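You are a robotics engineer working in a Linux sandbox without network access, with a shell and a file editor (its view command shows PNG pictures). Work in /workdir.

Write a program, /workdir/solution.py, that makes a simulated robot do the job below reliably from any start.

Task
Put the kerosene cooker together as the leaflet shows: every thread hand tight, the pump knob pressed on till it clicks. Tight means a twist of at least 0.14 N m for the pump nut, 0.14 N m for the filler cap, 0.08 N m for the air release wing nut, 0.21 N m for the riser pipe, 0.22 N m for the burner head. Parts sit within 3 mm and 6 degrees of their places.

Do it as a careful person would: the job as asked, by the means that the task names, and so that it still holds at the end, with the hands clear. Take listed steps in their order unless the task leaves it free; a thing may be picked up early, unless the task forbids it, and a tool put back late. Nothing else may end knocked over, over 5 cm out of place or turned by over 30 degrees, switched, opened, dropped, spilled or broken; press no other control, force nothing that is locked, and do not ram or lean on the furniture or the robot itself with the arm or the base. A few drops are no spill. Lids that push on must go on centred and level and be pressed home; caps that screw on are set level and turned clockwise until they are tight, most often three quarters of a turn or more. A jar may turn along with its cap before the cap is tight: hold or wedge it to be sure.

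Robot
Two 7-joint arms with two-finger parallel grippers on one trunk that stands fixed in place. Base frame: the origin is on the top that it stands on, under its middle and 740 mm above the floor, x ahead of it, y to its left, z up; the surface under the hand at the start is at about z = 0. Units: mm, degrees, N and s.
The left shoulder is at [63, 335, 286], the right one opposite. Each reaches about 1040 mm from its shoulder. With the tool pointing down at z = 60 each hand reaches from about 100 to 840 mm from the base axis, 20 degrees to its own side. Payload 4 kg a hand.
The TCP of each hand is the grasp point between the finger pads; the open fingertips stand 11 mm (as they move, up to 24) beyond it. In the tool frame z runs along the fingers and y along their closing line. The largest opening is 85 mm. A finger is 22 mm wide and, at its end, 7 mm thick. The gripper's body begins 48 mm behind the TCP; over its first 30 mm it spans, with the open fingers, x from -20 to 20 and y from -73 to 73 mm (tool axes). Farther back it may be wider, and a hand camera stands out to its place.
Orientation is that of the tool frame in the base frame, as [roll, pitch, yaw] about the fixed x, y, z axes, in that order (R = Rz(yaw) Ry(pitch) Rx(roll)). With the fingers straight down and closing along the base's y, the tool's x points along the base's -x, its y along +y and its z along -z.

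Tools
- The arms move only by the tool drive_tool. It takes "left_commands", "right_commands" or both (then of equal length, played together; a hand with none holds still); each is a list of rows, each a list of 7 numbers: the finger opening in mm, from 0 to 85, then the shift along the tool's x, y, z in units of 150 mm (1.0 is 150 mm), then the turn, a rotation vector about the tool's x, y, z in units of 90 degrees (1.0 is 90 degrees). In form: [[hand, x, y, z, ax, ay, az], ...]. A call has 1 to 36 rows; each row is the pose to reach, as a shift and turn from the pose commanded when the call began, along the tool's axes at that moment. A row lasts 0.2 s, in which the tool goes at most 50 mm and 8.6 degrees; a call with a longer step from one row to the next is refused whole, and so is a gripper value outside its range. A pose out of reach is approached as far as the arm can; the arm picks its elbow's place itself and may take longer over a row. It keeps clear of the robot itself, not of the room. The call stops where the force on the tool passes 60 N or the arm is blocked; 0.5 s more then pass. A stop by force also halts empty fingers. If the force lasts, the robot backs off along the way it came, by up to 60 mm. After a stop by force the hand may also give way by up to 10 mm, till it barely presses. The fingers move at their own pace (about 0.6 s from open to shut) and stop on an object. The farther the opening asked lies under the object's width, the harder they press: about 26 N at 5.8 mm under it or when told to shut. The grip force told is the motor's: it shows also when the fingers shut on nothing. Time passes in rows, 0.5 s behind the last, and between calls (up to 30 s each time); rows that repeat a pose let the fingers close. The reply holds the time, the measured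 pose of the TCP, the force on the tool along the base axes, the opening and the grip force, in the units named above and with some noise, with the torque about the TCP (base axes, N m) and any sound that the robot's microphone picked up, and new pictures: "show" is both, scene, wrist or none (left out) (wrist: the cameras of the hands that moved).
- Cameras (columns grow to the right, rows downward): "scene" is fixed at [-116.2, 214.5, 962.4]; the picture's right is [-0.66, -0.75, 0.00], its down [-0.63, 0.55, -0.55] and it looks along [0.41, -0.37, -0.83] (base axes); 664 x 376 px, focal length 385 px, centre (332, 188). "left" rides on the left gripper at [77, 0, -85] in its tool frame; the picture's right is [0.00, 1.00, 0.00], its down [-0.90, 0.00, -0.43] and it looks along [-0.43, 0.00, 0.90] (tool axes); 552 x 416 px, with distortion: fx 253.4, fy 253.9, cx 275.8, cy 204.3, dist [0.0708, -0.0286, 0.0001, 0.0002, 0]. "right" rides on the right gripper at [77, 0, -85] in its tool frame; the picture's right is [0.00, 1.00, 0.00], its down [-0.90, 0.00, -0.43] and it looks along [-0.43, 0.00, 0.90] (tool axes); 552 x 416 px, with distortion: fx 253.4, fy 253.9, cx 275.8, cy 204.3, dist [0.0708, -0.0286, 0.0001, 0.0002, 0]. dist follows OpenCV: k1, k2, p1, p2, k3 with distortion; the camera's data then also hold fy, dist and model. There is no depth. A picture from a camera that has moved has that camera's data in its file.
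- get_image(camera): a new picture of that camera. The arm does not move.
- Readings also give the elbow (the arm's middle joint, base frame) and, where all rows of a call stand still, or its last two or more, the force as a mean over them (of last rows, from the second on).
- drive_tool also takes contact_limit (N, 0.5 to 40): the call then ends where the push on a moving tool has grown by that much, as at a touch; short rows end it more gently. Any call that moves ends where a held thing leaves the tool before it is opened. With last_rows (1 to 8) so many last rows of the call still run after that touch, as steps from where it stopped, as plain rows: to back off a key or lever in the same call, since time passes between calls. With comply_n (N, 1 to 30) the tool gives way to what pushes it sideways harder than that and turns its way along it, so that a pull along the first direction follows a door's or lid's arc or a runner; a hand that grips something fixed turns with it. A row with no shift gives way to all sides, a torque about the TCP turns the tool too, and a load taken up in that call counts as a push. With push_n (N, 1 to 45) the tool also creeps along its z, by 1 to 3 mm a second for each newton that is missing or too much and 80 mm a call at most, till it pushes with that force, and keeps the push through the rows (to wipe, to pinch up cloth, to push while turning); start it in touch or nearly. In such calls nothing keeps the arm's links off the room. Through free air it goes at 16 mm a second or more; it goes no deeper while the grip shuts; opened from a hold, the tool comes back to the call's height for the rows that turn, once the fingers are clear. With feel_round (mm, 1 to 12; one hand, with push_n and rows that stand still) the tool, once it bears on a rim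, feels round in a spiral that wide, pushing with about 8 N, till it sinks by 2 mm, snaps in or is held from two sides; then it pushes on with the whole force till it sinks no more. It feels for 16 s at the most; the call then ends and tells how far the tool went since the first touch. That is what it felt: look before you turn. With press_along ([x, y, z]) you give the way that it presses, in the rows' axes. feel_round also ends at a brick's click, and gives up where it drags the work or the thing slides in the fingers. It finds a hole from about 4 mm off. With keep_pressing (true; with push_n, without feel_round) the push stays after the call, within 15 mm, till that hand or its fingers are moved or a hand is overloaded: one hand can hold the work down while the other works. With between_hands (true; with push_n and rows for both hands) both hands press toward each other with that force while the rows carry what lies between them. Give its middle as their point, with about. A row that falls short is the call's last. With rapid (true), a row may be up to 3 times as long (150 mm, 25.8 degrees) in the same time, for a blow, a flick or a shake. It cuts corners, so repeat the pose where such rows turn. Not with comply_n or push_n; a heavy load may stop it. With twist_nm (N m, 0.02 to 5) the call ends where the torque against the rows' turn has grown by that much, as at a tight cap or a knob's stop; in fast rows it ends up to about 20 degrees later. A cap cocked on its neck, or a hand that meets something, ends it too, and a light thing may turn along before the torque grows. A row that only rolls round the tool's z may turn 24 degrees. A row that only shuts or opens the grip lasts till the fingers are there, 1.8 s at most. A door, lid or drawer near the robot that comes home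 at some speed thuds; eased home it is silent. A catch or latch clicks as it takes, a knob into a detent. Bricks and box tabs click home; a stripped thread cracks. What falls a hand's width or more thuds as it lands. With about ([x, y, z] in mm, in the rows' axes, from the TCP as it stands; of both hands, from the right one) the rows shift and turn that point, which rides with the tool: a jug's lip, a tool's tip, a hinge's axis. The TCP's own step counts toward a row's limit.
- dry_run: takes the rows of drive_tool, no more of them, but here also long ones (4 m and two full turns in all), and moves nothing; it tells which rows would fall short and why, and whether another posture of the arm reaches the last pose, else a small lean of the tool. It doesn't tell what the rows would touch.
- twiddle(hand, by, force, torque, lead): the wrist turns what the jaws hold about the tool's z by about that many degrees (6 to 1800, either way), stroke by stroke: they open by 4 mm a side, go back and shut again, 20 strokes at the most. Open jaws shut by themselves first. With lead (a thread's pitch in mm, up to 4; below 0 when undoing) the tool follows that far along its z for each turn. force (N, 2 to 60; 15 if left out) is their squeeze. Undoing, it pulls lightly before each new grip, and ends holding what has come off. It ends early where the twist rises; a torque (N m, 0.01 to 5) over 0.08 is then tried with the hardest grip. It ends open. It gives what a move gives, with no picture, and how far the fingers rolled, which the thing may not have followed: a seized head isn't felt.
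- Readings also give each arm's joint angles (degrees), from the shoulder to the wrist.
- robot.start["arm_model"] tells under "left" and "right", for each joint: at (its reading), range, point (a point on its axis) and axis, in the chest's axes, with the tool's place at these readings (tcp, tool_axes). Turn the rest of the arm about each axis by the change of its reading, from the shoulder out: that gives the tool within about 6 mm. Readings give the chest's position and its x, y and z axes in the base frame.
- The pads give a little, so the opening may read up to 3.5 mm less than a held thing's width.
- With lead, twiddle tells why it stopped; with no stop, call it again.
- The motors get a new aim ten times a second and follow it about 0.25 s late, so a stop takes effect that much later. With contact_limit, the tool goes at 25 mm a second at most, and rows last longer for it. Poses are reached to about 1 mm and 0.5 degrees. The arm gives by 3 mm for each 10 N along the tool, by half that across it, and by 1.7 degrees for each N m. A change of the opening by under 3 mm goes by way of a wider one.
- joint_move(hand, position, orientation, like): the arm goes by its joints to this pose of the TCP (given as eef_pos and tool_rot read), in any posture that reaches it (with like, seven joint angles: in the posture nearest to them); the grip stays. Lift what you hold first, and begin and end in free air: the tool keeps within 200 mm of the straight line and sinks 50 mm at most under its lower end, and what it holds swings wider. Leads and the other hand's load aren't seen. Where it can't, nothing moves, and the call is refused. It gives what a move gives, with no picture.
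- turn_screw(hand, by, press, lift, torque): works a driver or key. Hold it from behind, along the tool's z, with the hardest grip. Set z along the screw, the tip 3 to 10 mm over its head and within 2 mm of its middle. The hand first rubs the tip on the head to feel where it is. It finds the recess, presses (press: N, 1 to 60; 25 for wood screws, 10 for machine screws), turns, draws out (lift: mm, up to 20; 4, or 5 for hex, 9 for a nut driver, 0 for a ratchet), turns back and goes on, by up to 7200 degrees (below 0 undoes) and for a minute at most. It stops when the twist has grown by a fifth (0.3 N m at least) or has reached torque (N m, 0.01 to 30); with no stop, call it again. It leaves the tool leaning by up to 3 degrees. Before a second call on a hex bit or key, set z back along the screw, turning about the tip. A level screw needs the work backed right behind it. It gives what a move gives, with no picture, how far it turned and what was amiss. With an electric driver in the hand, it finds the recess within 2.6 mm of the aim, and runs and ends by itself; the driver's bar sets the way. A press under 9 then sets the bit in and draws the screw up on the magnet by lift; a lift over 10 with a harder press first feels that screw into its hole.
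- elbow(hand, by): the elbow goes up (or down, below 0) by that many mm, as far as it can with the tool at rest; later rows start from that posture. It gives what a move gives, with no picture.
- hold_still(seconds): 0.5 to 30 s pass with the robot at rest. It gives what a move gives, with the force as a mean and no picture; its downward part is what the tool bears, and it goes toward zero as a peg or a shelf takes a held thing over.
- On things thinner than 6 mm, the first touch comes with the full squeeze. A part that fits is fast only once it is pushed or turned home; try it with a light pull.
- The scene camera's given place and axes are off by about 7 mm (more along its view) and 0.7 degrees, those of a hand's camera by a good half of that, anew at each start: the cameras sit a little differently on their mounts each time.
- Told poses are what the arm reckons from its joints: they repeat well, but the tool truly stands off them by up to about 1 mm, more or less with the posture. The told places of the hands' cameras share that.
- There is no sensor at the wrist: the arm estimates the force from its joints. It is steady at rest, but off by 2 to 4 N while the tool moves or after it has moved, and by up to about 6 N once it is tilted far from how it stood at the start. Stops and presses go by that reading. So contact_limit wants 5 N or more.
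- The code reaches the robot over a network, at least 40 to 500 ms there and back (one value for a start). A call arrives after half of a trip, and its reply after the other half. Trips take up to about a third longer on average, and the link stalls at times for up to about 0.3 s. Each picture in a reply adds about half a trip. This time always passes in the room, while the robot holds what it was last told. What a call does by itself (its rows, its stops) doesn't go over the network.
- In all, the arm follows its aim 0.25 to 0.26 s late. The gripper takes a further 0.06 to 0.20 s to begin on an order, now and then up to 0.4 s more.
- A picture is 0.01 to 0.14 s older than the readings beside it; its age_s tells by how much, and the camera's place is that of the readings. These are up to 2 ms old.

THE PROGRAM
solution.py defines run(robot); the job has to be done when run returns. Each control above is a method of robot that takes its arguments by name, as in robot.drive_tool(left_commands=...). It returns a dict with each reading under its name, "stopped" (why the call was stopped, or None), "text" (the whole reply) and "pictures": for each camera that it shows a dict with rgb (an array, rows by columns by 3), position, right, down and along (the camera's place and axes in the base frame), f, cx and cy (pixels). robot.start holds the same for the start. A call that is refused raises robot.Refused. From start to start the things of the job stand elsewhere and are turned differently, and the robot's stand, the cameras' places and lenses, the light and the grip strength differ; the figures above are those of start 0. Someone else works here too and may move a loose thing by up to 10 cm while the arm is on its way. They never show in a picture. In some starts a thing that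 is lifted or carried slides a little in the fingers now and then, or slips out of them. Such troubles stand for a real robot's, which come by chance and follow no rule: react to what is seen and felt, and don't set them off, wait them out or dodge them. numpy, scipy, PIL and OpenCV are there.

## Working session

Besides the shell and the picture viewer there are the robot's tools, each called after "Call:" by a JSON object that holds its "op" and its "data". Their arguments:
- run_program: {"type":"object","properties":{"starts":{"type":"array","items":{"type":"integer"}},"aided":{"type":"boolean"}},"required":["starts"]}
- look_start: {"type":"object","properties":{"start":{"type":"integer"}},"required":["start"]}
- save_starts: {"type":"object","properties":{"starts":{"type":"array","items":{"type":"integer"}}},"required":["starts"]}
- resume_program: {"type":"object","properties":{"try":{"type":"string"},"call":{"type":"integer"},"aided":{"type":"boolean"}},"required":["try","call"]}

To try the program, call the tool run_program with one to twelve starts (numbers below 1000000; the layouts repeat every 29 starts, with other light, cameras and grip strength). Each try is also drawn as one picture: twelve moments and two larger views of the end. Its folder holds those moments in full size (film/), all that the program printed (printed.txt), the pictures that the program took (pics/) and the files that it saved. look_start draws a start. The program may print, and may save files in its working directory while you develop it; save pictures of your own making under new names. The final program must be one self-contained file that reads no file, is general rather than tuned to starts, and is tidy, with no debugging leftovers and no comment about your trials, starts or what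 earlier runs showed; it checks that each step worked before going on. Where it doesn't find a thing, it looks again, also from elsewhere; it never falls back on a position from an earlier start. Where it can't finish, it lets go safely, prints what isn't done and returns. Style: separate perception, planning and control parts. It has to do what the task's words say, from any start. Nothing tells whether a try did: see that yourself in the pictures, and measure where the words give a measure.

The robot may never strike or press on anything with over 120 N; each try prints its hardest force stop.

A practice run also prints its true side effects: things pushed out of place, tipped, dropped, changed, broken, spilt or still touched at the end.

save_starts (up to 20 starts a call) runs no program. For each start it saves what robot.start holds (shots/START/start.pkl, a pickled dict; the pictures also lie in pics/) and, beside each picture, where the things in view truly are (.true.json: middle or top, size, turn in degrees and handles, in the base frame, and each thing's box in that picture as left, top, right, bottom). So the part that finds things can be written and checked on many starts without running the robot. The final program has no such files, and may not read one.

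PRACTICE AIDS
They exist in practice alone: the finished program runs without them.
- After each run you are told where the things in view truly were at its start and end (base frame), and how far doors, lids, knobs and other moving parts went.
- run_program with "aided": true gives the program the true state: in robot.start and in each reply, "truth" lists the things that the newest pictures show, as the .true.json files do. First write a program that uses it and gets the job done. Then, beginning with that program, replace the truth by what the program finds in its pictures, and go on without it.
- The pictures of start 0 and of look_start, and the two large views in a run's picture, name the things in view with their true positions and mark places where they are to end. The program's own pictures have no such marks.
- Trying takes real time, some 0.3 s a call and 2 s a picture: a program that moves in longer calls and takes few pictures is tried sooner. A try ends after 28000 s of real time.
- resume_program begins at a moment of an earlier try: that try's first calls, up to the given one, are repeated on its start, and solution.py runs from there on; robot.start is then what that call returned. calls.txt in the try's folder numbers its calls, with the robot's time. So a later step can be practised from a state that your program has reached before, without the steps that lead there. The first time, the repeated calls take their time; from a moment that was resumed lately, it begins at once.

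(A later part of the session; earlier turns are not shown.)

```bash
cd /workdir; cut -c1-190 runs/018_start9/log.txt | grep -v "went\|view_from" | awk '/==/{f=1} f' | grep -v "find_in_hand\|find_cooker" | head -150
```

```text
 240.7 #64 == fibre washer cpu 51 mem 309 18:34:49
 240.7 #64   plan ('L', np.float64(2.8), 'lean 0', None) 0.5s
 287.2 #69   find_again v24 re washer q0.57 n68 [ 218.2 -337.    17.5] t0.0 moved [-1.5  0.2 -0.1] [([219.0, -337.0, 18.0], 0)] 0.1s
 290.4 #71   find_again v25 re washer q0.62 n166 [ 218.6 -337.4   17.5] t0.0 moved [ 0.4 -0.4  0. ] [([219.0, -337.0, 18.0], 0)] 0.1s
 293.6 #72   probe 10 False left 0.8 part  [0.2, 2.5, -1.2]
 297.3 #74   lifted 24.9 23.7 [ 0.   0.  21.5]
 313.6 #81   probe 6 True left 5.5 part [ 414.2 -119.6   88. ] [1.1, 3.2, 0.1]
 317.8 #84   find_on_cooker v28 re washer q0.54 n87 [ 413.6 -119.    87.7] t0.1 d[0.1 0.2 0.2] [([414.0, -119.0, 88.0], 0)] 0.1s
 317.8 #84 DONE fibre washer
 317.8 #84 == riser pipe cpu 53 mem 309 18:36:31
 317.8 #84   plan ('R', np.float64(3.7), 'lean 0', None) 0.6s
 324.4 #87   find_again v29 iser pipe q0.68 n140 [ 360.8 -537.3   39.5] t0.0 moved [ 0.9 -0.   0. ] [([361.0, -537.0, 40.0], 0)] 0.1s
 327.4 #89   find_again v30 iser pipe q0.68 n351 [ 360.6 -537.5   39.5] t0.0 moved [-0.1 -0.2  0. ] [([361.0, -537.0, 40.0], 0)] 0.1s
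 330.7 #90   probe 10 False left 0.5 part  [1.9, 2.7, 2.0]
 333.8 #92   lifted 27.9 19.7 [-0.1 -0.  26.5]
 354.1 #100   probe 6 True left 9.8 part [ 413.1 -118.7   94.7] [1.8, 0.8, 2.1]
 362.8 #102   stroke 240/1080  twist -0.06 [ 413.6 -117.9  119.8] [ 63.1 -75.3]
 373.7 #105   stroke 480/1080  twist -0.15 [ 413.5 -118.7  117.8] [ 77.2 -65.1]
 384.6 #108   stroke 720/1080  twist 0.07 [ 413.4 -118.9  116.7] [ 80.1 -63.3]
 395.8 #111   stroke 960/1080  twist 0.01 [ 413.2 -119.5  115.7] [ 79.7 -63.1]
 410.5 #114   stroke 1200/1080  twist 0.29 [ 413.6 -118.9  114.9] [  -9.7 -124.1]
 426.3 #117   stroke 1440/1080 RESISTED twist 0.32 [ 413.4 -118.8  114.9] [ -38.5 -144.2]
 437.0 #120   stroke 1480/1080  twist 0.01 [ 413.2 -119.   114.7] [-85.8  22.5]
 450.6 #123   stroke 1720/1080 RESISTED twist 0.38 [ 413.5 -118.7  115.5] [ -45.8 -149.7]
 460.0 #126   stroke 1760/1080  twist 0.26 [ 413.3 -118.9  114.9] [-88.1  21.4]
 473.8 #129   stroke 2000/1080  twist -0.01 [ 413.2 -119.4  114.7] [ -52.  -154.4]
 481.2 #131   probe 7 True left 14.6 part [ 413.  -119.4   89.5] [2.4, 1.9, 0.9]
 487.2 #135   MEASURE [(' tank', -89.0, [0.0, 113.0]), (' pipe', -159.0, [89.0, 152.0])] 153.3
 494.6 #137   MEASURE 0.21 None 20.0 1 hd 133 42.4 [(' tank', -89.0, [0.0, 113.0]), (' pipe', -159.0, [89.0, 152.0])]
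 509.2 #139   MEASURE 0.31 None 20.0 2 hd 108 41.2 [(' tank', -89.0, [0.0, 113.0]), (' pipe', -159.0, [89.0, 152.0])]
 514.9 #142   find_on_cooker v33 iser pipe q0.52 n209 [ 412.1 -118.6  120.7] t0.1 d[-1.8 -0.1  0.1] [([412.0, -119.0, 120.0], 0)] 0.1s
 514.9 #142 DONE riser pipe
 514.9 #142 == priming dish cpu 56 mem 309 18:42:19
 514.9 #142   plan ('L', np.float64(1.7), 'lean 0', None) 0.5s
 529.2 #147   find_again v34 ming dish q0.57 n228 [ 192.2 -120.8    6.4] t0.0 moved [-0.6  0.5 -0. ] [([192.0, -121.0, 7.0], 0)] 0.1s
 532.3 #149   find_again v35 ming dish q0.56 n547 [ 192.2 -120.8    6.2] t0.0 moved [-0.   0.  -0.2] [([192.0, -121.0, 7.0], 0)] 0.2s
 535.8 #150   probe 10 False left 0.9 part  [2.0, 2.0, -1.3]
 539.4 #152   lifted 51.7 23.5 [-0.3 -0.  22. ]
 555.1 #159   probe 6 True left 3.6 part [ 411.5 -118.9  138.7] [0.7, 0.3, 1.6]
 559.0 #162   find_on_cooker v38 ming dish q0.42 n302 [ 411.5 -119.   144.3] t0.3 d[-0.1 -0.2 -1.2] [([412.0, -119.0, 145.0], 0)] 0.1s
 559.0 #162 DONE priming dish
 559.0 #162 == burner head cpu 60 mem 309 18:43:19
 559.0 #162   plan ('R', np.float64(7.9), 'lean 42', (array([ 450., -370.,    8.]), 0)) 3.9s
 572.6 #166   find_again v39 rner head q0.48 n212 [ 504.2 -309.1   19.4] t67.8 moved [-0.8  2.5 -0.6] [] 0.7s
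 572.6 #166   plan ('R', np.float64(7.5), 'lean 42', (array([ 450., -370.,    8.]), 0)) 2.2s
 579.9 #169   find_again v40 rner head q0.43 n218 [ 502.9 -311.5   19. ] t71.6 moved [-1.3 -2.4 -0.4] [] 1.0s
 579.9 #169   plan ('R', np.float64(7.9), 'lean 42', (array([ 450., -370.,    8.]), 0)) 3.4s
 596.3 #172   find_again v41 rner head q0.52 n272 [ 503.3 -311.    17.4] t72.5 moved [ 0.3  0.5 -1.5] [] 1.0s
 600.6 #174   find_again v42 rner head q0.53 n641 [ 503.7 -311.1   18.2] t72.0 moved [ 0.4 -0.1  0.8] [] 1.9s
 605.5 #175   probe 10 False left 0.4 part  [3.2, 0.3, 1.3]
 609.7 #177   lifted 49.2 23.0 [31.1 -0.  45.6]
 623.9 #181   probe 6 True left 3.4 part [ 450.  -369.2    8.4] [1.5, 1.4, 1.8]
 627.1 #183   plan ('R', np.float64(1.1), 'lean 0', None) 0.5s
 633.7 #186   find_again v44 rner head q0.66 n220 [ 449.2 -368.6   33.9] t0.0 moved [-0.8  1.4 -0.1] [] 0.1s
 636.8 #188   find_again v45 rner head q0.68 n514 [ 449.1 -368.8   33.6] t0.0 moved [-0.1 -0.2 -0.3] [] 0.2s
 640.3 #189   probe 10 False left 0.3 part  [0.3, 2.0, 1.1]
 643.8 #191   lifted 50.0 23.7 [-0.2 -0.  54.2]
 662.9 #199   probe 6 True left 6.6 part [ 413.2 -120.   143.7] [4.0, 1.2, 2.0]
 671.8 #201   stroke 240/1200  twist 0.21 [ 411.9 -121.   199.1] [ 51.9 -94.4]
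 683.2 #204   stroke 480/1200  twist 0.03 [ 412.3 -119.   196.9] [ 88.1 -71.3]
 694.5 #207   stroke 720/1200  twist -0.05 [ 412.2 -119.1  196.7] [ 88.5 -71.3]
 705.6 #210   stroke 960/1200  twist 0.12 [ 412.2 -119.   195.3] [ 88.8 -70.9]
 717.8 #213   stroke 1109/1200 RESISTED twist -0.01 [ 411.4 -118.6  194.8] [-59.2 -58.8]
 726.0 #216   stroke 1111/1200 RESISTED twist -0.02 [ 410.3 -118.   195.5] [-94.9  60.6]
 731.6 #219   MEASURE [(' tank', -90.0, [0.0, 113.0]), (' pipe', -156.0, [89.0, 152.0])] 151.0
 744.1 #220 STOPPED right the twist at the wrist rose to the torque asked for [ 411.2 -118.6  195.3] [0.9, 0.9, 2.3]
 745.2 #221   MEASURE 0.22 the twist at the wrist rose to the torque asked for 1.0 2 hd 147 74.9 [(' tank', -90.0, [0.0, 113.0]), (' pipe', -155.0, [89.0, 152.0])]
 757.9 #222 STOPPED right the twist at the wrist rose to the torque asked for [ 410.9 -118.3  195.2] [4.0, 1.1, 0.3]
 759.0 #223   MEASURE 0.32 the twist at the wrist rose to the torque asked for 2.0 2 hd 138 73.5 [(' tank', -90.0, [0.0, 113.0]), (' pipe', -162.0, [89.0, 152.0])]
 764.6 #226   find_on_cooker v48 rner head q0.58 n292 [ 411.8 -119.2  167.5] t0.4 d[-0.1 -0.   0.5] [] 0.2s
 764.6 #226 DONE burner head
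 764.6 #226 == inner burner cap cpu 78 mem 309 18:48:43
 764.6 #226   plan ('R', np.float64(2.4), 'lean 0', None) 0.5s
 776.3 #230   find_again v49 urner cap q0.39 n108 [ 542.7 -597.4   10.5] t180.0 moved [ 0.2 -1.3 -0.1] [([543.0, -597.0, 11.0], 0)] 0.2s
 776.3 #230 SETBACK it isn't where it was seen [ 542.5 -596.1   10.5] confirm<take
 776.3 #230 SEARCH inner burner cap [ 542.5 -596.1   10.5]
 806.2 #235   small 0.5s 
      urner cap q0.56 n77 [ 542.7 -597.3   10.4] t0.0
 806.2 #235   plan ('R', np.float64(2.4), 'lean 0', None) 0.4s
 818.9 #238   find_again v52 urner cap q0.47 n65 [ 542.3 -596.8   10.5] t0.0 moved [-0.4  0.5  0. ] [([543.0, -597.0, 11.0], 0)] 0.2s
 822.5 #240   find_again v53 urner cap q0.53 n154 [ 542.2 -596.8   10.5] t0.0 moved [-0.1 -0.   0. ] [([543.0, -597.0, 11.0], 0)] 0.4s
 826.2 #241   probe 10 False left 0.3 part  [-0.2, 2.1, 1.0]
 829.9 #243   lifted 26.4 23.3 [-0.1 -0.  32.7]
 849.9 #253   probe 6 True left 4.7 part [ 410.7 -120.   181.8] [0.9, 1.8, 0.8]
 851.5 #254 ABORT
 851.5 #254 END cpu 84 18:50:16
```

```bash
cd /workdir; cut -c1-190 runs/018_start4/log.txt | grep -v "went\|view_from" | awk '/==/{f=1} f' | head -150
```

```text
 223.8 #64 == cooker leg cpu 51 mem 331 18:34:20
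 223.8 #64   plan ('L', np.float64(2.0), 'lean 8', None) 1.1s
 265.5 #68   find_again v27 ooker leg q0.46 n109 [195.1 274.2 105.5] t0.2 moved [ 0.3  0.7 -0. ] [([195.0, 326.0, 106.0], 0), ([196.0, 274.0, 106.0], 0), ([197.0, 222.0, 106.0], 0), ([198.0,
 267.7 #70   find_again v28 ooker leg q0.51 n238 [195.1 274.2 105.5] t0.1 moved [ 0. -0. -0.] [([195.0, 326.0, 106.0], 0), ([196.0, 274.0, 106.0], 0), ([197.0, 222.0, 106.0], 0), ([198.0, 17
 270.5 #71   probe 10 False left 0.4 part  [1.6, 0.7, 1.1]
 274.7 #73   lifted 11.9 26.1 [ 24.2  -0.  179.1]
 281.9 #76   find_in_hand v29 q0.72 n139 d[-1.4  0.1  0.2] r[ 0.  -0.4 -0. ] at [319.7 -30.1 199.2] [([195.0, 326.0, 106.0], 0), ([321.0, -31.0, 199.0], 0), ([197.0, 222.0, 106.0], 0), ([198
 281.9 #76   find_cooker v29 q0.62 n483 d[-0.  1.  0.] at [403.6  20.4   0. ] 166.1 [([404.0, 20.0, 57.0], 0, 166.0)] 0.0s
 284.2 #78   find_in_hand v30 q0.72 n138 d[-1.4  0.1  0.2] r[-0.  -0.4 -0. ] at [320.3 -29.6 182. ] [([195.0, 326.0, 106.0], 0), ([322.0, -31.0, 182.0], 1), ([197.0, 222.0, 106.0], 0), ([198
 284.2 #78   find_cooker v30 q0.62 n497 d[-0.   0.1 -0. ] at [403.5  20.5   0. ] 166.1 [([404.0, 20.0, 57.0], 0, 166.0)] 0.1s
 291.4 #80   probe 6 True left 3.4 part [321.  -29.3  29.9] [-0.1, 0.5, 1.1]
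 294.3 #83   find_cooker v31 q0.61 n503 d[ 0.1 -0.2  0. ] at [403.7  20.3   0. ] 166.1 [([404.0, 20.0, 57.0], 0, 166.0)] 0.1s
 294.3 #83   find_on_cooker v31 ooker leg q0.61 n123 [320.6 -29.6 129.2] t0.1 d[-0.1  0.  -0.3] [([195.0, 326.0, 106.0], 0), ([321.0, -30.0, 130.0], 0), ([197.0, 222.0, 106.0], 0), ([198.0, 
 294.3 #83 DONE cooker leg
 294.3 #83 == cooker leg cpu 54 mem 331 18:35:56
 294.3 #83   plan ('R', np.float64(1.1), 'lean 0', None) 0.8s
 312.4 #90   find_again v32 ooker leg q0.52 n110 [197.4 169.1 105.5] t0.1 moved [-0.1 -0.3 -0. ] [([195.0, 326.0, 106.0], 0), ([321.0, -30.0, 130.0], 0), ([197.0, 222.0, 106.0], 0), ([198.0,
 314.7 #92   find_again v33 ooker leg q0.55 n239 [197.4 168.6 105.4] t0.4 moved [-0.  -0.5 -0.1] [([195.0, 326.0, 106.0], 0), ([321.0, -30.0, 130.0], 0), ([197.0, 222.0, 106.0], 0), ([198.0,
 317.6 #93   probe 10 False left 0.6 part  [-0.3, -1.0, 2.1]
 322.3 #95   lifted 11.9 25.9 [ -0.9  -0.  178.7]
 325.8 #97   find_in_hand v34 q0.79 n133 d[-2.4  0.1 -0. ] r[-0.1 -0.6 -0. ] at [452.1 -63.8 199.3] [([195.0, 326.0, 106.0], 0), ([321.0, -30.0, 130.0], 0), ([197.0, 222.0, 106.0], 0), ([455
 325.8 #97   find_cooker v34 q0.65 n508 d[-0.9 -1.1 -0. ] at [402.8  19.2  -0. ] 166.4 [([404.0, 20.0, 57.0], 0, 166.0)] 0.1s
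 328.1 #99   find_in_hand v35 q0.78 n132 d[-1.3  0.1 -0. ] r[-0.  -0.3 -0. ] at [453.1 -64.  182. ] [([195.0, 326.0, 106.0], 0), ([321.0, -30.0, 130.0], 0), ([197.0, 222.0, 106.0], 0), ([457
 328.1 #99   find_cooker v35 q0.65 n518 d[-0.   0.2 -0. ] at [402.8  19.4  -0. ] 166.3 [([404.0, 20.0, 57.0], 0, 166.0)] 0.1s
 330.9 #101   probe 6 True left 48.3 part [455.  -63.3  74.8] [0.3, -1.3, 3.1]
 336.7 #105   find_in_hand v36 q0.80 n132 d[-1.2  0.  -0. ] r[ 0.  -0.4 -0. ] at [453.  -63.5 199.5] [([195.0, 326.0, 106.0], 0), ([321.0, -30.0, 130.0], 0), ([197.0, 222.0, 106.0], 0), ([45
 336.7 #105   find_cooker v36 q0.65 n503 d[ 0.2 -0.1  0. ] at [403.   19.2  -0. ] 166.4 [([404.0, 20.0, 57.0], 0, 166.0)] 0.1s
 339.0 #107   find_in_hand v37 q0.79 n132 d[-0.4  0.  -0. ] r[ 0.  -0.2 -0. ] at [453.8 -64.2 181.7] [([195.0, 326.0, 106.0], 0), ([321.0, -30.0, 130.0], 0), ([197.0, 222.0, 106.0], 0), ([45
 339.0 #107   find_cooker v37 q0.63 n514 d[ 0.1  0.2 -0. ] at [403.1  19.4  -0. ] 166.3 [([404.0, 20.0, 57.0], 0, 166.0)] 0.1s
 341.5 #109   probe 6 True left 49.2 part [452.4 -62.8  74.8] [-1.4, -0.7, 2.0]
 360.1 #111   probe 6 True left 47.8 part [454.2 -62.8  73.8] [0.7, -0.6, 1.3]
 365.7 #115   find_in_hand v38 q0.85 n132 d[-1.1 -0.1 -0.1] r[ 0.  -0.6  0. ] at [451.9 -65.4 199.7] [([195.0, 326.0, 106.0], 0), ([321.0, -30.0, 130.0], 0), ([197.0, 222.0, 106.0], 0), ([45
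 365.7 #115   find_cooker v38 q0.64 n510 d[-0.2 -0.1  0. ] at [403.   19.3  -0. ] 166.4 [([404.0, 20.0, 57.0], 0, 166.0)] 0.1s
 368.1 #117   find_in_hand v39 q0.83 n132 d[-1.2  0.  -0.1] r[-0.  -0.4 -0. ] at [452.9 -62.8 181.2] [([195.0, 326.0, 106.0], 0), ([321.0, -30.0, 130.0], 0), ([197.0, 222.0, 106.0], 0), ([45
 368.1 #117   find_cooker v39 q0.64 n512 d[ 0.1 -0.   0. ] at [403.   19.3  -0. ] 166.3 [([404.0, 20.0, 57.0], 0, 166.0)] 0.1s
 370.9 #119   probe 6 True left 48.4 part [454.  -63.1  73.8] [0.2, -0.6, 2.9]
 389.5 #121   probe 6 True left 46.5 part [454.3 -62.7  72.5] [0.5, -0.6, 1.4]
 395.2 #125   find_in_hand v40 q0.85 n132 d[-1.2  0.  -0. ] r[-0.  -0.1 -0. ] at [451.4 -64.3 199.3] [([195.0, 326.0, 106.0], 0), ([321.0, -30.0, 130.0], 0), ([197.0, 222.0, 106.0], 0), ([45
 395.2 #125   find_cooker v40 q0.65 n506 d[-0.2  0.   0. ] at [402.8  19.3   0. ] 166.5 [([404.0, 20.0, 57.0], 0, 166.0)] 0.1s
 397.6 #127   find_in_hand v41 q0.84 n132 d[-0.6  0.  -0. ] r[-0.  -0.1 -0. ] at [453.4 -64.2 182. ] [([195.0, 326.0, 106.0], 0), ([321.0, -30.0, 130.0], 0), ([197.0, 222.0, 106.0], 0), ([45
 397.6 #127   find_cooker v41 q0.65 n507 d[ 0.2 -0.1 -0. ] at [403.   19.3  -0. ] 166.4 [([404.0, 20.0, 57.0], 0, 166.0)] 0.1s
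 400.5 #129   probe 6 True left 46.5 part [453.8 -64.   72.9] [-0.5, -0.2, 1.3]
 419.0 #131   probe 6 True left 45.0 part [453.  -64.8  71. ] [0.0, -0.3, 0.6]
 420.2 #132 SETBACK it doesn't go on None insert<mount
 425.9 #135   find_in_hand v42 q0.82 n130 d[-0.4 -0.1 -0. ] r[ 0. -0.  0.] at [197.2 167.5 150.5] [([195.0, 326.0, 106.0], 0), ([321.0, -30.0, 130.0], 0), ([197.0, 222.0, 106.0], 0), ([199.0
 428.9 #137   probe 6 True left 33.8 part [197.8 168.6  36.7] [0.2, -0.2, 1.9]
 431.1 #139   plan ('R', np.float64(0.6), 'lean 0', None) 0.5s
 434.4 #142   find_again v43 ooker leg q0.12 n108 [201.3 170.9 105.3] t3.0 moved [ 3.9  2.4 -0.1] [([195.0, 326.0, 106.0], 0), ([321.0, -30.0, 130.0], 0), ([197.0, 222.0, 106.0], 0), ([204.0
 434.4 #142 SETBACK it isn't where it was seen [197.4 168.6 105.4] confirm<take
 434.4 #142 SEARCH cooker leg [197.4 168.6 105.4]
 458.8 #147   large od holder q0.67 n479 [196.7 221.1  20. ] t0.0 0.3s
 458.8 #147   rods ['p plunger q0.53 n74 [197.2 117.3  46. ] t1.3', 'ooker leg q0.00 n0 [197.7 169.1 105.5] t0.0', 'ooker leg q0.48 n186 [197.1 221.6 105.5] t0.1', 'ooker leg q0.00 n0 [195.7
 458.8 #147   lying ooker leg q0.61 n112 [206.8  48.7   6.1] t90.0 0.6s
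 458.8 #147   plan ('R', np.float64(12.7), 'lean 90', (array([ 630. , -459.5,    6. ]), 90)) 0.7s
 465.5 #150   find_again v46 ooker leg q0.64 n136 [204.1  47.8   6.3] t90.3 moved [-2.6 -0.8  0.2] [([195.0, 326.0, 106.0], 0), ([321.0, -30.0, 130.0], 0), ([197.0, 222.0, 106.0], 0), ([204.
 465.5 #150   plan ('R', np.float64(12.7), 'lean 90', (array([ 630. , -459.5,    6. ]), 90)) 1.1s
 472.6 #154   find_again v47 ooker leg q0.71 n136 [204.1  47.5   6.1] t90.5 moved [ 0.  -0.3 -0.2] [([195.0, 326.0, 106.0], 0), ([321.0, -30.0, 130.0], 0), ([197.0, 222.0, 106.0], 0), ([204.
 474.9 #156   find_again v48 ooker leg q0.64 n306 [204.6  47.1   5.9] t90.7 moved [ 0.4 -0.3 -0.3] [([195.0, 326.0, 106.0], 0), ([321.0, -30.0, 130.0], 0), ([197.0, 222.0, 106.0], 0), ([204.
 477.7 #157   probe 10 False left 0.5 part  [0.2, 0.5, -0.8]
 482.4 #159   lifted 11.9 26.5 [167.7   0.   22. ]
 496.2 #163   find_in_hand v49 q0.91 n148 d[-1.  -0.   2.3] r[ 0.  -0.8 -0. ] at [ 630.2 -359.    49.9] [([195.0, 326.0, 106.0], 0), ([321.0, -30.0, 130.0], 0), ([197.0, 222.0, 106.0], 0), (
 502.0 #165   probe 6 False left 0.9 part [ 629.7 -459.3    4.7] [-0.9, -1.3, 3.6]
 504.6 #167   plan None 0.5s
 504.6 #167   plan ('R', np.float64(12.5), 'lean 90', (array([ 630. , -260.5,    6. ]), 90)) 1.3s
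 518.2 #170   find_again v50 ooker leg q0.57 n151 [ 626.6 -361.7    5.7] t89.6 moved [-3.4 -1.7 -0.3] [([195.0, 326.0, 106.0], 0), ([321.0, -30.0, 130.0], 0), ([197.0, 222.0, 106.0], 0), ([6
 520.4 #172   find_again v51 ooker leg q0.23 n319 [ 626.6 -361.8    5.5] t89.7 moved [-0.  -0.1 -0.2] [([195.0, 326.0, 106.0], 0), ([321.0, -30.0, 130.0], 0), ([197.0, 222.0, 106.0], 0), ([6
 520.4 #172 SETBACK it isn't where it was seen [ 626.6 -361.7    5.7] confirm<take
 520.4 #172 IMPASSE the cooker leg could not be mounted
 520.4 #172 == cooker leg cpu 69 mem 331 18:42:10
 520.4 #172   plan ('L', np.float64(1.2), 'lean 0', None) 0.9s
 531.3 #176   find_again v52 ooker leg q0.56 n108 [197.  221.6 105.5] t0.1 moved [-0.1 -0.  -0. ] [([195.0, 326.0, 106.0], 0), ([321.0, -30.0, 130.0], 0), ([197.0, 222.0, 106.0], 0), ([684.0
 533.6 #178   find_again v53 ooker leg q0.63 n234 [196.6 222.2 105.4] t0.1 moved [-0.4  0.6 -0. ] [([195.0, 326.0, 106.0], 0), ([321.0, -30.0, 130.0], 0), ([197.0, 222.0, 106.0], 0), ([684.0
 536.5 #179   probe 10 False left 0.6 part  [1.3, 1.0, 1.4]
 541.2 #181   lifted 11.9 26.3 [  0.2  -0.  178.7]
 545.0 #183   find_in_hand v54 q0.71 n126 d[0.4 0.2 0. ] r[-0. -0.  0.] at [486.2  69.1 199.7] [([195.0, 326.0, 106.0], 0), ([321.0, -30.0, 130.0], 0), ([487.0, 69.0, 200.0], 0), ([684.0, -2
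 545.0 #183   find_cooker v54 q0.63 n443 d[0.  0.3 0. ] at [403.1  19.5  -0. ] 166.1 [([404.0, 20.0, 57.0], 0, 166.0)] 0.1s
 547.4 #185   find_in_hand v55 q0.70 n125 d[ 0.1  0.  -0. ] r[0.  0.1 0. ] at [485.8  69.6 181.2] [([195.0, 326.0, 106.0], 0), ([321.0, -30.0, 130.0], 0), ([487.0, 70.0, 181.0], 0), ([684.0,
 547.4 #185   find_cooker v55 q0.64 n449 d[ 0.1 -0.3 -0. ] at [403.2  19.2  -0. ] 166.1 [([404.0, 20.0, 57.0], 0, 166.0)] 0.1s
 554.6 #187   probe 6 True left 3.9 part [486.9  69.5  29.9] [0.5, 0.3, 1.1]
 558.1 #190   find_cooker v56 q0.64 n431 d[ 0.1  0.2 -0. ] at [403.3  19.4  -0. ] 166.2 [([404.0, 20.0, 57.0], 0, 166.0)] 0.1s
 558.1 #190   find_on_cooker v56 ooker leg q0.64 n122 [486.5  69.7 129.5] t0.1 d[ 0. -0.  0.] [([195.0, 326.0, 106.0], 0), ([321.0, -30.0, 130.0], 0), ([487.0, 70.0, 130.0], 0), ([684.0, -29
 558.1 #190 DONE cooker leg
 558.1 #190 == cooker leg cpu 72 mem 331 18:42:58
 558.1 #190   plan ('L', np.float64(1.6), 'lean 8', None) 1.1s
 565.8 #194   find_again v57 ooker leg q0.59 n108 [194.1 325.7 105.5] t0.1 moved [-0.1  0.6 -0. ] [([195.0, 326.0, 106.0], 0), ([321.0, -30.0, 130.0], 0), ([487.0, 70.0, 130.0], 0), ([684.0,
 568.0 #196   find_again v58 ooker leg q0.59 n236 [194.  325.4 105.4] t0.3 moved [-0.1 -0.3 -0. ] [([195.0, 326.0, 106.0], 0), ([321.0, -30.0, 130.0], 0), ([487.0, 70.0, 130.0], 0), ([684.0,
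 570.9 #197   probe 10 False left 0.6 part  [2.2, 1.5, 1.2]
 575.1 #199   lifted 11.9 26.1 [ 23.8  -0.  178.6]
 578.4 #201   find_in_hand v59 q0.66 n138 d[0.1 0.3 0.1] r[-0.1 -0.1  0. ] at [353.3 101.7 199.6] [([354.0, 101.0, 200.0], 0), ([321.0, -30.0, 130.0], 0), ([487.0, 70.0, 130.0], 0), ([684.0,
 578.4 #201   find_cooker v59 q0.63 n381 d[0.7 0.9 0. ] at [404.   20.4  -0. ] 166.3 [([404.0, 20.0, 57.0], 0, 166.0)] 0.2s
 581.0 #203   find_in_hand v60 q0.66 n138 d[0. 0. 0.] r[ 0.  -0.1 -0. ] at [353.2 103.6 181.3] [([354.0, 104.0, 182.0], 0), ([321.0, -30.0, 130.0], 0), ([487.0, 70.0, 130.0], 0), ([684.0, -2
 581.0 #203   find_cooker v60 q0.65 n370 d[ 0.2  0.  -0. ] at [404.3  20.4  -0. ] 166.4 [([404.0, 20.0, 57.0], 0, 166.0)] 0.1s
 588.0 #205   probe 6 True left 4.2 part [354.2 102.7  29.9] [0.0, 1.5, 1.3]
 591.0 #208   find_cooker v61 q0.63 n384 d[-0.3  0.  -0. ] at [403.9  20.4  -0. ] 166.4 [([404.0, 20.0, 57.0], 0, 166.0)] 0.1s
 591.0 #208   find_on_cooker v61 ooker leg q0.56 n122 [353.4 102.9 129.4] t0.1 d[-0.1 -0.1 -0.1] [([354.0, 103.0, 130.0], 0), ([321.0, -30.0, 130.0], 0), ([487.0, 70.0, 130.0], 0), ([684.0, 
 591.0 #208 DONE cooker leg
 591.0 #208 == pan support cpu 75 mem 331 18:43:42
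 591.0 #208   plan ('L', np.float64(0.6), 'lean 0', None) 0.2s
 597.1 #212   find_again v62 n support q0.59 n807 [384.2 267.5  11. ] t0.0 moved [-0.7  0.5  0. ] [([385.0, 268.0, 11.0], 0)] 0.1s
 599.3 #214   find_again v63 n support q0.60 n1542 [384.3 267.5  11.2] t0.0 moved [0.1 0.1 0.1] [([385.0, 268.0, 11.0], 0)] 0.2s
 602.4 #215   probe 10 False left 0.9 part  [0.3, 0.2, 0.8]
 606.6 #217   lifted 4.1 33.9 [-56.5  -0.   30.9]
 610.3 #219   find_in_hand v64 q0.55 n625 d[ 0.9 -0.   0.2] r[-0.   0.2 -0. ] at [405.1  20.4 264.7] [([406.0, 20.0, 265.0], 0)] 0.5s
 610.3 #219   find_cooker v64 q0.66 n348 d[-1.2 -0.8  0. ] at [402.7  19.6   0. ] 166.3 [([404.0, 20.0, 57.0], 0, 166.0)] 0.1s
 613.8 #221   find_in_hand v65 q0.56 n625 d[ 0.3 -0.   0.1] r[-0.   0.1 -0. ] at [402.8  20.  247.2] [([403.0, 20.0, 247.0], 0)] 0.4s
 613.8 #221   find_cooker v65 q0.65 n352 d[ 0.2  0.4 -0. ] at [403.  20.  -0.] 166.4 [([404.0, 20.0, 57.0], 0, 166.0)] 0.1s
 618.0 #223   probe 6 True left 3.9 part [403.5  19.3 216.4] [1.2, 1.2, -1.8]
 621.0 #226   find_cooker v66 q0.67 n333 d[ 0.1 -0.4 -0. ] at [403.1  19.6  -0. ] 166.4 [([404.0, 20.0, 57.0], 0, 166.0)] 0.1s
 621.0 #226   find_on_cooker v66 n support q0.57 n730 [402.8  19.3 227. ] t0.8 d[-0.5 -0.3  0. ] [([403.0, 19.0, 227.0], 0)] 0.3s
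 621.0 #226 DONE pan support
 621.0 #226 == pump plunger cpu 78 mem 357 18:44:24
 621.0 #226   plan None 7.2s
 621.0 #226 SETBACK there is no way to take it [197.2 117.3  46. ] plan<take
 621.0 #226 SEARCH pump plunger [197.2 117.3  46. ]
 652.0 #235   large od holder q0.55 n237 [196.1 220.9  20. ] t0.0 0.3s
 652.0 #235   rods ['p plunger q0.44 n74 [197.5 117.5  46. ] t1.5', 'ooker leg q0.00 n0 [197.3 168.9 105.5] t0.0', 'ooker leg q0.00 n0 [196.1 220.9 105.5] t0.0', 'ooker leg q0.00 n0 [194.9 2
 652.0 #235   lying p plunger q0.27 n66 [233.5 240.6   5.7] t92.8 0.7s
 665.2 #239   large od holder q0.58 n637 [196.2 220.1  20. ] t0.0 0.3s
 665.2 #239   rods ['p plunger q0.50 n148 [198.1 117.   46. ] t1.2', 'ooker leg q0.00 n0 [197.4 168.1 105.5] t0.0', 'ooker leg q0.00 n0 [196.2 220.1 105.5] t0.0', 'ooker leg q0.00 n0 [195.  
 665.2 #239   lying p plunger q0.33 n198 [236.1 148.2   5.5] t92.9 1.1s
 665.2 #239   plan None 6.7s
 665.2 #239 SETBACK there is no way to take it [198.1 117.   46. ] plan<take
 665.2 #239 SEARCH pump plunger [198.1 117.   46. ]
 687.4 #244   large od holder q0.55 n237 [196. 221.  20.] t0.0 0.4s
 687.4 #244   rods ['p plunger q0.45 n74 [197.7 117.5  46. ] t1.4', 'ooker leg q0.00 n0 [197.2 169.1 105.5] t0.0', 'ooker leg q0.00 n0 [196.  221.  105.5] t0.0', 'ooker leg q0.00 n0 [194.8 2
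 687.4 #244   lying p plunger q0.26 n67 [236.8 148.2   5.8] t93.2 0.7s
 700.6 #248   large od holder q0.58 n637 [196.2 220.1  20. ] t0.0 0.5s
 700.6 #248   rods ['p plunger q0.52 n148 [198.2 117.2  46. ] t0.9', 'ooker leg q0.00 n0 [197.3 168.1 105.5] t0.0', 'ooker leg q0.00 n0 [196.2 220.1 105.5] t0.0', 'ooker leg q0.00 n0 [195.  
 700.6 #248   lying p plunger q0.35 n198 [236.3 148.1   5.4] t92.9 0.9s
 700.6 #248   plan None 6.8s
 700.6 #248 SETBACK there is no way to take it [198.2 117.2  46. ] plan<take
 700.6 #248 SEARCH pump plunger [198.2 117.2  46. ]
 723.1 #253   large od holder q0.55 n237 [196.  221.1  20. ] t0.0 0.4s
 723.1 #253   rods ['p plunger q0.46 n74 [197.6 117.5  46. ] t1.1', 'ooker leg q0.00 n0 [197.2 169.1 105.5] t0.0', 'ooker leg q0.00 n0 [196.  221.1 105.5] t0.0', 'ooker leg q0.00 n0 [194.8 2
 723.1 #253   lying p plunger q0.27 n67 [237.2 148.    5.7] t93.2 0.7s
 736.4 #257   large od holder q0.58 n637 [196.2 220.   20. ] t0.0 0.5s
 736.4 #257   rods ['p plunger q0.50 n148 [198.2 117.2  46. ] t1.0', 'ooker leg q0.00 n0 [197.4 168.  105.5] t0.0', 'ooker leg q0.00 n0 [196.2 220.  105.5] t0.0', 'ooker leg q0.00 n0 [195.  
 736.4 #257   lying p plunger q0.33 n198 [236.3 148.    5.4] t93.0 1.2s
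 736.4 #257   plan None 7.4s
 736.4 #257 SETBACK there is no way to take it [198.2 117.2  46. ] plan<take
 736.4 #257 IMPASSE the pump plunger could not be mounted
 736.4 #257 == pump nut cpu 121 mem 357 18:46:56
 736.4 #257 ABORT
 736.4 #257 END cpu 121 18:46:56
```

```bash
cd /workdir; cut -c1-170 runs/018_start0/log.txt | grep -v "went\|view_from" | awk '/==/{f=1} f' | grep -v "find_in_hand\|find_cooker" | head -120
```

```text
 220.2 #67 == fibre washer cpu 66 mem 317 18:34:26
 220.2 #67   plan ('L', np.float64(2.8), 'lean 0', None) 0.4s
 265.3 #72   find_again v25 re washer q0.60 n73 [ 219.  -336.3   17.5] t0.0 moved [-0.8 -0.2  0. ] [([219.0, -337.0, 18.0], 0)] 0.1s
 267.5 #74   find_again v26 re washer q0.67 n177 [ 219.3 -336.7   17.6] t0.0 moved [ 0.2 -0.4  0.1] [([219.0, -337.0, 18.0], 0)] 0.1s
 270.2 #75   probe 10 False left 1.4 part  [-0.9, -0.4, 1.0]
 273.3 #77   lifted 24.8 26.0 [ 1.   0.  21.8]
 286.4 #84   probe 6 True left 5.7 part [ 322.  -141.1   87.6] [-2.1, -0.4, 2.4]
 289.4 #87   find_on_cooker v29 re washer q0.58 n92 [ 321.3 -141.3   87.5] t0.1 d[-0.3 -0.5 -0. ] [([322.0, -142.0, 88.0], 0)] 0.1s
 289.4 #87 DONE fibre washer
 289.4 #87 == riser pipe cpu 69 mem 317 18:35:58
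 292.5 #89   find_again v30 iser pipe q0.63 n118 [ 118.  -508.6   12.5] t92.7 moved [-6.9  3.7  1.2] [([118.0, -509.0, 12.0], 94)] 0.4s
 292.5 #89   plan ('R', np.float64(12.0), 'lean 90', (array([ 610. , -428.6,   14.5]), 94)) 2.9s
 303.6 #92   find_again v31 iser pipe q0.67 n163 [ 119.  -509.2   11.2] t95.7 moved [ 1.  -0.6 -1.2] [([118.0, -509.0, 12.0], 94)] 0.4s
 306.2 #94   find_again v32 iser pipe q0.67 n389 [ 119.2 -508.7   10.3] t96.0 moved [ 0.2  0.5 -1. ] [([118.0, -509.0, 12.0], 94)] 0.7s
 309.6 #95   probe 10 False left 0.7 part  [-0.9, 0.2, -0.2]
 312.8 #97   lifted 26.9 25.3 [-6.9  0.  19.8]
 324.9 #103   probe 6 False left 1.9 part [ 610.2 -428.4   13.4] [-1.7, 1.5, 3.0]
 327.3 #105   plan ('R', np.float64(11.8), 'lean 58', (array([ 610., -460.,    0.]), 0)) 1.9s
 337.5 #109   find_again v34 iser pipe q0.64 n152 [ 613.6 -461.2   11.7] t94.2 moved [ 3.6 -1.2 -0.6] [([613.0, -462.0, 12.0], 94)] 0.3s
 339.8 #111   find_again v35 iser pipe q0.64 n352 [ 613.5 -459.9   10.9] t94.8 moved [-0.1  1.2 -0.8] [([613.0, -462.0, 12.0], 94)] 0.6s
 343.1 #112   probe 10 False left 1.2 part  [-0.5, 0.4, 1.0]
 345.4 #114   lifted 28.0 21.1 [-13.3  -0.   25.1]
 359.9 #120   probe 6 False left 0.9 part [ 609.4 -459.9   -2.4] [0.3, 1.2, -0.5]
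 362.2 #122   plan ('R', np.float64(2.5), 'lean 0', None) 0.4s
 373.7 #126   find_again v37 iser pipe q0.49 n139 [ 609.2 -459.5   31.5] t0.0 moved [-0.8  0.5  0. ] [([609.0, -459.0, 32.0], 0)] 0.3s
 376.9 #128   find_again v38 iser pipe q0.54 n348 [ 609.2 -459.5   31.6] t0.0 moved [0.  0.  0.1] [([609.0, -459.0, 32.0], 0)] 0.9s
 380.6 #129   probe 10 False left 0.2 part  [-0.8, -0.2, -0.2]
 383.5 #131   lifted 27.6 25.9 [ 0.1 -0.  26.7]
 400.1 #139   probe 6 True left 8.3 part [ 320.9 -141.    93.6] [-0.6, 1.1, 0.9]
 408.1 #141   stroke 240/1080  twist 0.04 [ 321.3 -140.7  119.3] [ 61.1 -77.8]
 418.9 #144   stroke 480/1080  twist 0.03 [ 319.1 -140.9  117.7] [ 85.4 -57.9]
 430.1 #147   stroke 720/1080  twist 0.09 [ 320.1 -141.1  115.5] [ 84.9 -58.1]
 440.0 #150   stroke 960/1080  twist 0.04 [ 320.9 -141.2  115.8] [ 84.7 -57.1]
 450.3 #153   stroke 1075/1080 RESISTED twist 0.07 [ 320.3 -140.6  114.8] [-49.6 -27.7]
 456.4 #156   stroke 1083/1080 RESISTED twist 0.09 [ 321.1 -140.3  115.4] [-91.   43.9]
 460.6 #159   find_on_cooker v41 iser pipe q0.56 n211 [ 320.5 -139.8  120.7] t0.5 d[-0.2 -0.1  0.2] [([321.0, -140.0, 120.0], 0)] 0.1s
 460.6 #159 DONE riser pipe
 460.6 #159 == priming dish cpu 82 mem 317 18:40:59
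 460.6 #159   plan ('R', np.float64(2.0), 'lean 0', None) 0.3s
 470.2 #163   find_again v42 ming dish q0.52 n232 [ 485.1 -529.4   14.8] t16.8 moved [ 2.4 -1.2  0. ] [([482.0, -529.0, 14.0], 21)] 0.2s
 470.2 #163   plan ('R', np.float64(1.8), 'lean 0', None) 0.6s
 474.6 #166   find_again v43 ming dish q0.49 n230 [ 485.3 -529.4   14.1] t11.8 moved [ 0.2  0.  -0.7] [([482.0, -529.0, 14.0], 21)] 0.2s
 476.9 #168   find_again v44 ming dish q0.49 n548 [ 482.3 -528.8   12.8] t26.5 moved [-3.   0.6 -1.3] [([482.0, -529.0, 14.0], 21)] 0.4s
 476.9 #168   plan ('R', np.float64(2.7), 'lean 0', None) 0.9s
 482.5 #171   find_again v45 ming dish q0.51 n235 [ 485.1 -529.3   14.6] t15.2 moved [ 2.8 -0.5  1.8] [([482.0, -529.0, 14.0], 21)] 0.2s
 482.5 #171   plan ('R', np.float64(1.8), 'lean 0', None) 0.5s
 487.4 #174   find_again v46 ming dish q0.52 n228 [ 482.5 -528.7   13.2] t21.9 moved [-2.6  0.6 -1.4] [([482.0, -529.0, 14.0], 21)] 0.3s
 487.4 #174 SETBACK the pictures of it don't agree None take
 487.4 #174   plan ('R', np.float64(2.5), 'lean 0', None) 1.1s
 496.7 #177   find_again v47 ming dish q0.50 n218 [ 475.  -532.1    6.5] t0.0 moved [-7.5 -3.3 -6.7] [([482.0, -529.0, 14.0], 21)] 0.2s
 496.7 #177   plan ('R', np.float64(4.0), 'lean 0', None) 0.7s
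 503.7 #180   find_again v48 ming dish q0.50 n233 [ 483.  -528.6   14.5] t0.0 moved [8.  3.5 8. ] [([482.0, -529.0, 14.0], 21)] 0.2s
 503.7 #180   plan ('R', np.float64(2.0), 'lean 0', None) 0.5s
 507.1 #183   find_again v49 ming dish q0.55 n221 [ 481.3 -526.3    6.5] t0.0 moved [-1.7  2.2 -8. ] [([482.0, -529.0, 14.0], 21)] 0.2s
 507.1 #183   plan ('R', np.float64(4.0), 'lean 0', None) 0.6s
 510.5 #186   find_again v50 ming dish q0.49 n232 [ 483.1 -528.2   14.5] t0.0 moved [ 1.8 -1.9  8. ] [([482.0, -529.0, 14.0], 21)] 0.2s
 510.5 #186 SETBACK the pictures of it don't agree None take
 510.5 #186   plan ('R', np.float64(2.1), 'lean 0', None) 0.5s
 513.9 #189   find_again v51 ming dish q0.50 n233 [ 483.  -528.6   14.5] t0.0 moved [-0.1 -0.3  0. ] [([482.0, -529.0, 14.0], 21)] 0.2s
 516.3 #191   find_again v52 ming dish q0.59 n551 [ 481.7 -528.7   12.3] t25.3 moved [-1.3 -0.2 -2.2] [([482.0, -529.0, 14.0], 21)] 0.5s
 516.3 #191   plan ('R', np.float64(2.9), 'lean 0', None) 1.1s
 523.1 #194   find_again v53 ming dish q0.51 n235 [ 485.5 -529.2   14.7] t15.0 moved [ 3.8 -0.5  2.4] [([482.0, -529.0, 14.0], 21)] 0.2s
 523.1 #194   plan ('R', np.float64(1.9), 'lean 0', None) 0.4s
 528.6 #197   find_again v54 ming dish q0.52 n228 [ 482.9 -528.6   13.9] t21.2 moved [-2.6  0.6 -0.8] [([482.0, -529.0, 14.0], 21)] 0.2s
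 528.6 #197   plan ('R', np.float64(2.3), 'lean 0', None) 1.0s
 538.0 #200   find_again v55 ming dish q0.48 n230 [ 481.3 -529.4   14.5] t0.0 moved [-1.5 -0.9  0.6] [([482.0, -529.0, 14.0], 21)] 0.2s
 538.0 #200 SETBACK the pictures of it don't agree None take
 538.0 #200   plan ('R', np.float64(2.0), 'lean 0', None) 0.5s
 544.0 #203   find_again v56 ming dish q0.51 n233 [ 483.  -528.5   14.5] t0.0 moved [ 1.7  1.  -0. ] [([482.0, -529.0, 14.0], 21)] 0.3s
 546.4 #205   find_again v57 ming dish q0.54 n554 [ 482.4 -528.8   12.9] t19.9 moved [-0.7 -0.3 -1.5] [([482.0, -529.0, 14.0], 21)] 0.5s
 546.4 #205   plan ('R', np.float64(2.4), 'lean 0', None) 1.5s
 553.2 #208   find_again v58 ming dish q0.49 n234 [ 485.5 -529.5   14.9] t12.2 moved [ 3.1 -0.8  1.9] [([482.0, -529.0, 14.0], 21)] 0.2s
 553.2 #208   plan ('R', np.float64(1.9), 'lean 0', None) 0.5s
 559.0 #211   find_again v59 ming dish q0.44 n231 [ 484.1 -530.5   15.7] t24.6 moved [-1.4 -1.   0.8] [([482.0, -529.0, 14.0], 21)] 0.2s
 559.0 #211   plan ('R', np.float64(1.7), 'lean 0', None) 0.5s
 566.8 #214   find_again v60 ming dish q0.52 n232 [ 486.9 -529.4   15.3] t17.5 moved [ 2.9  1.1 -0.4] [([482.0, -529.0, 14.0], 21)] 0.2s
 566.8 #214 SETBACK the pictures of it don't agree None take
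 566.8 #214 IMPASSE the priming dish could not be mounted
 566.8 #214 == burner head cpu 103 mem 317 18:43:09
 566.8 #214   plan ('R', np.float64(1.2), 'lean 0', None) 0.6s
 572.9 #217   find_again v61 rner head q0.70 n216 [ 389.6 -596.9   25.9] t0.0 moved [-2.9 -1.2 -0.1] [([390.0, -597.0, 26.0], 0)] 0.1s
 575.2 #219   find_again v62 rner head q0.68 n505 [ 389.6 -596.9   25.8] t0.0 moved [ 0.   0.  -0.1] [([390.0, -597.0, 26.0], 0)] 0.1s
 577.9 #220   probe 10 False left 0.7 part  [-0.6, 1.0, -0.4]
 581.2 #222   lifted 49.7 25.2 [ 0.5 -0.  53.4]
 596.4 #229   probe 6 True left 9.1 part [ 320.7 -140.5  146.3] [-0.6, 1.0, 0.6]
 604.1 #231   stroke 230/1200  twist -0.04 [ 320.2 -139.5  197.4] [  19.6 -109.9]
 614.7 #234   stroke 460/1200  twist 0.00 [ 320.5 -140.   197. ] [ 62.6 -93.2]
 624.3 #237   stroke 690/1200  twist 0.00 [ 320.6 -140.2  196.1] [ 63.5 -93.1]
 634.9 #240   stroke 920/1200  twist 0.08 [ 320.3 -140.1  195.3] [ 64.2 -92.6]
 645.6 #243   stroke 1079/1200 RESISTED twist -0.22 [ 320.1 -140.1  194.9] [-56.1 -64.1]
 652.4 #246   stroke 1088/1200 RESISTED twist -0.13 [ 320.8 -140.3  194.8] [-102.4   42.9]
 656.6 #249   find_on_cooker v65 rner head q0.60 n292 [ 321.  -140.4  166.9] t0.7 d[ 0.2 -0.  -0.2] [] 0.1s
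 656.6 #249 DONE burner head
 656.6 #249 == inner burner cap cpu 106 mem 317 18:45:06
 656.6 #249   plan ('L', np.float64(3.0), 'lean 0', None) 0.5s
 666.6 #253   find_again v66 urner cap q0.52 n67 [ 129.9 -152.9   10.4] t0.0 moved [0.5 0.4 0. ] [([130.0, -153.0, 11.0], 0)] 0.3s
 669.1 #255   find_again v67 urner cap q0.57 n161 [ 129.9 -152.9   10.4] t0.0 moved [ 0.  -0.1 -0. ] [([130.0, -153.0, 11.0], 0)] 0.4s
 672.1 #256   probe 10 False left 0.6 part  [-1.1, 0.7, 3.1]
 675.6 #258   lifted 26.9 25.6 [ 0.3 -0.  33. ]
 686.9 #265   probe 6 True left 4.7 part [ 320.9 -139.4  181.9] [-1.7, 0.1, 3.2]
 689.9 #268   find_on_cooker v70 urner cap q0.68 n94 [ 320.9 -139.3  192. ] t0.6 d[0.  0.3 0.5] [([321.0, -140.0, 192.0], 0)] 0.1s
 689.9 #268 DONE inner burner cap
 689.9 #268 == outer burner cap cpu 109 mem 317 18:45:52
 689.9 #268   plan ('R', np.float64(2.6), 'lean 0', None) 0.5s
 695.7 #272   find_again v71 urner cap q0.54 n97 [ 217.9 -609.1   14.5] t0.0 moved [-0.2  0.6 -0. ] [([218.0, -611.0, 15.0], 0)] 0.5s
 698.3 #274   find_again v72 urner cap q0.53 n230 [ 217.7 -609.7   14.5] t0.0 moved [-0.3 -0.6 -0. ] [([218.0, -611.0, 15.0], 0)] 0.8s
 701.9 #275   probe 10 False left 1.3 part  [1.7, 1.7, 0.7]
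 705.4 #277   lifted 42.0 25.3 [-0.8 -0.  33. ]
 721.8 #285   probe 6 True left 8.9 part [ 320.8 -139.9  186.1] [-0.3, 0.5, -0.8]
 733.9 #293   probe 6 True left 8.1 part [ 320.  -140.9  185.2] [1.1, 1.2, -0.2]
 741.3 #294 STOPPED right stopped in row 2 (right hand): it sank and bears again, or is held from two sides; the commanded pose is now the measured one [ 320.5 -139.7  21
 741.3 #294   felt [ 320.5 -139.7  213.5] {'stopped': 'stopped in row 2 (right hand): it sank and bears again, or is held from two sides; the commanded pose is now the me
 742.1 #295   probe 6 False left 1.5 part [ 319.4 -141.1  178.5] [0.3, 1.7, 4.8]
 755.8 #303   probe 6 True left 4.1 part [ 319.6 -140.9  180.7] [-2.0, -1.5, -0.2]
 759.5 #306   find_on_cooker v79 urner cap q0.57 n103 [ 319.8 -140.5  194.8] t1.6 d[-0.1 -0.1 -0.7] [([321.0, -140.0, 196.0], 0)] 0.1s
 759.5 #306 DONE outer burner cap
 763.3 #307 END cpu 115 18:47:51
```

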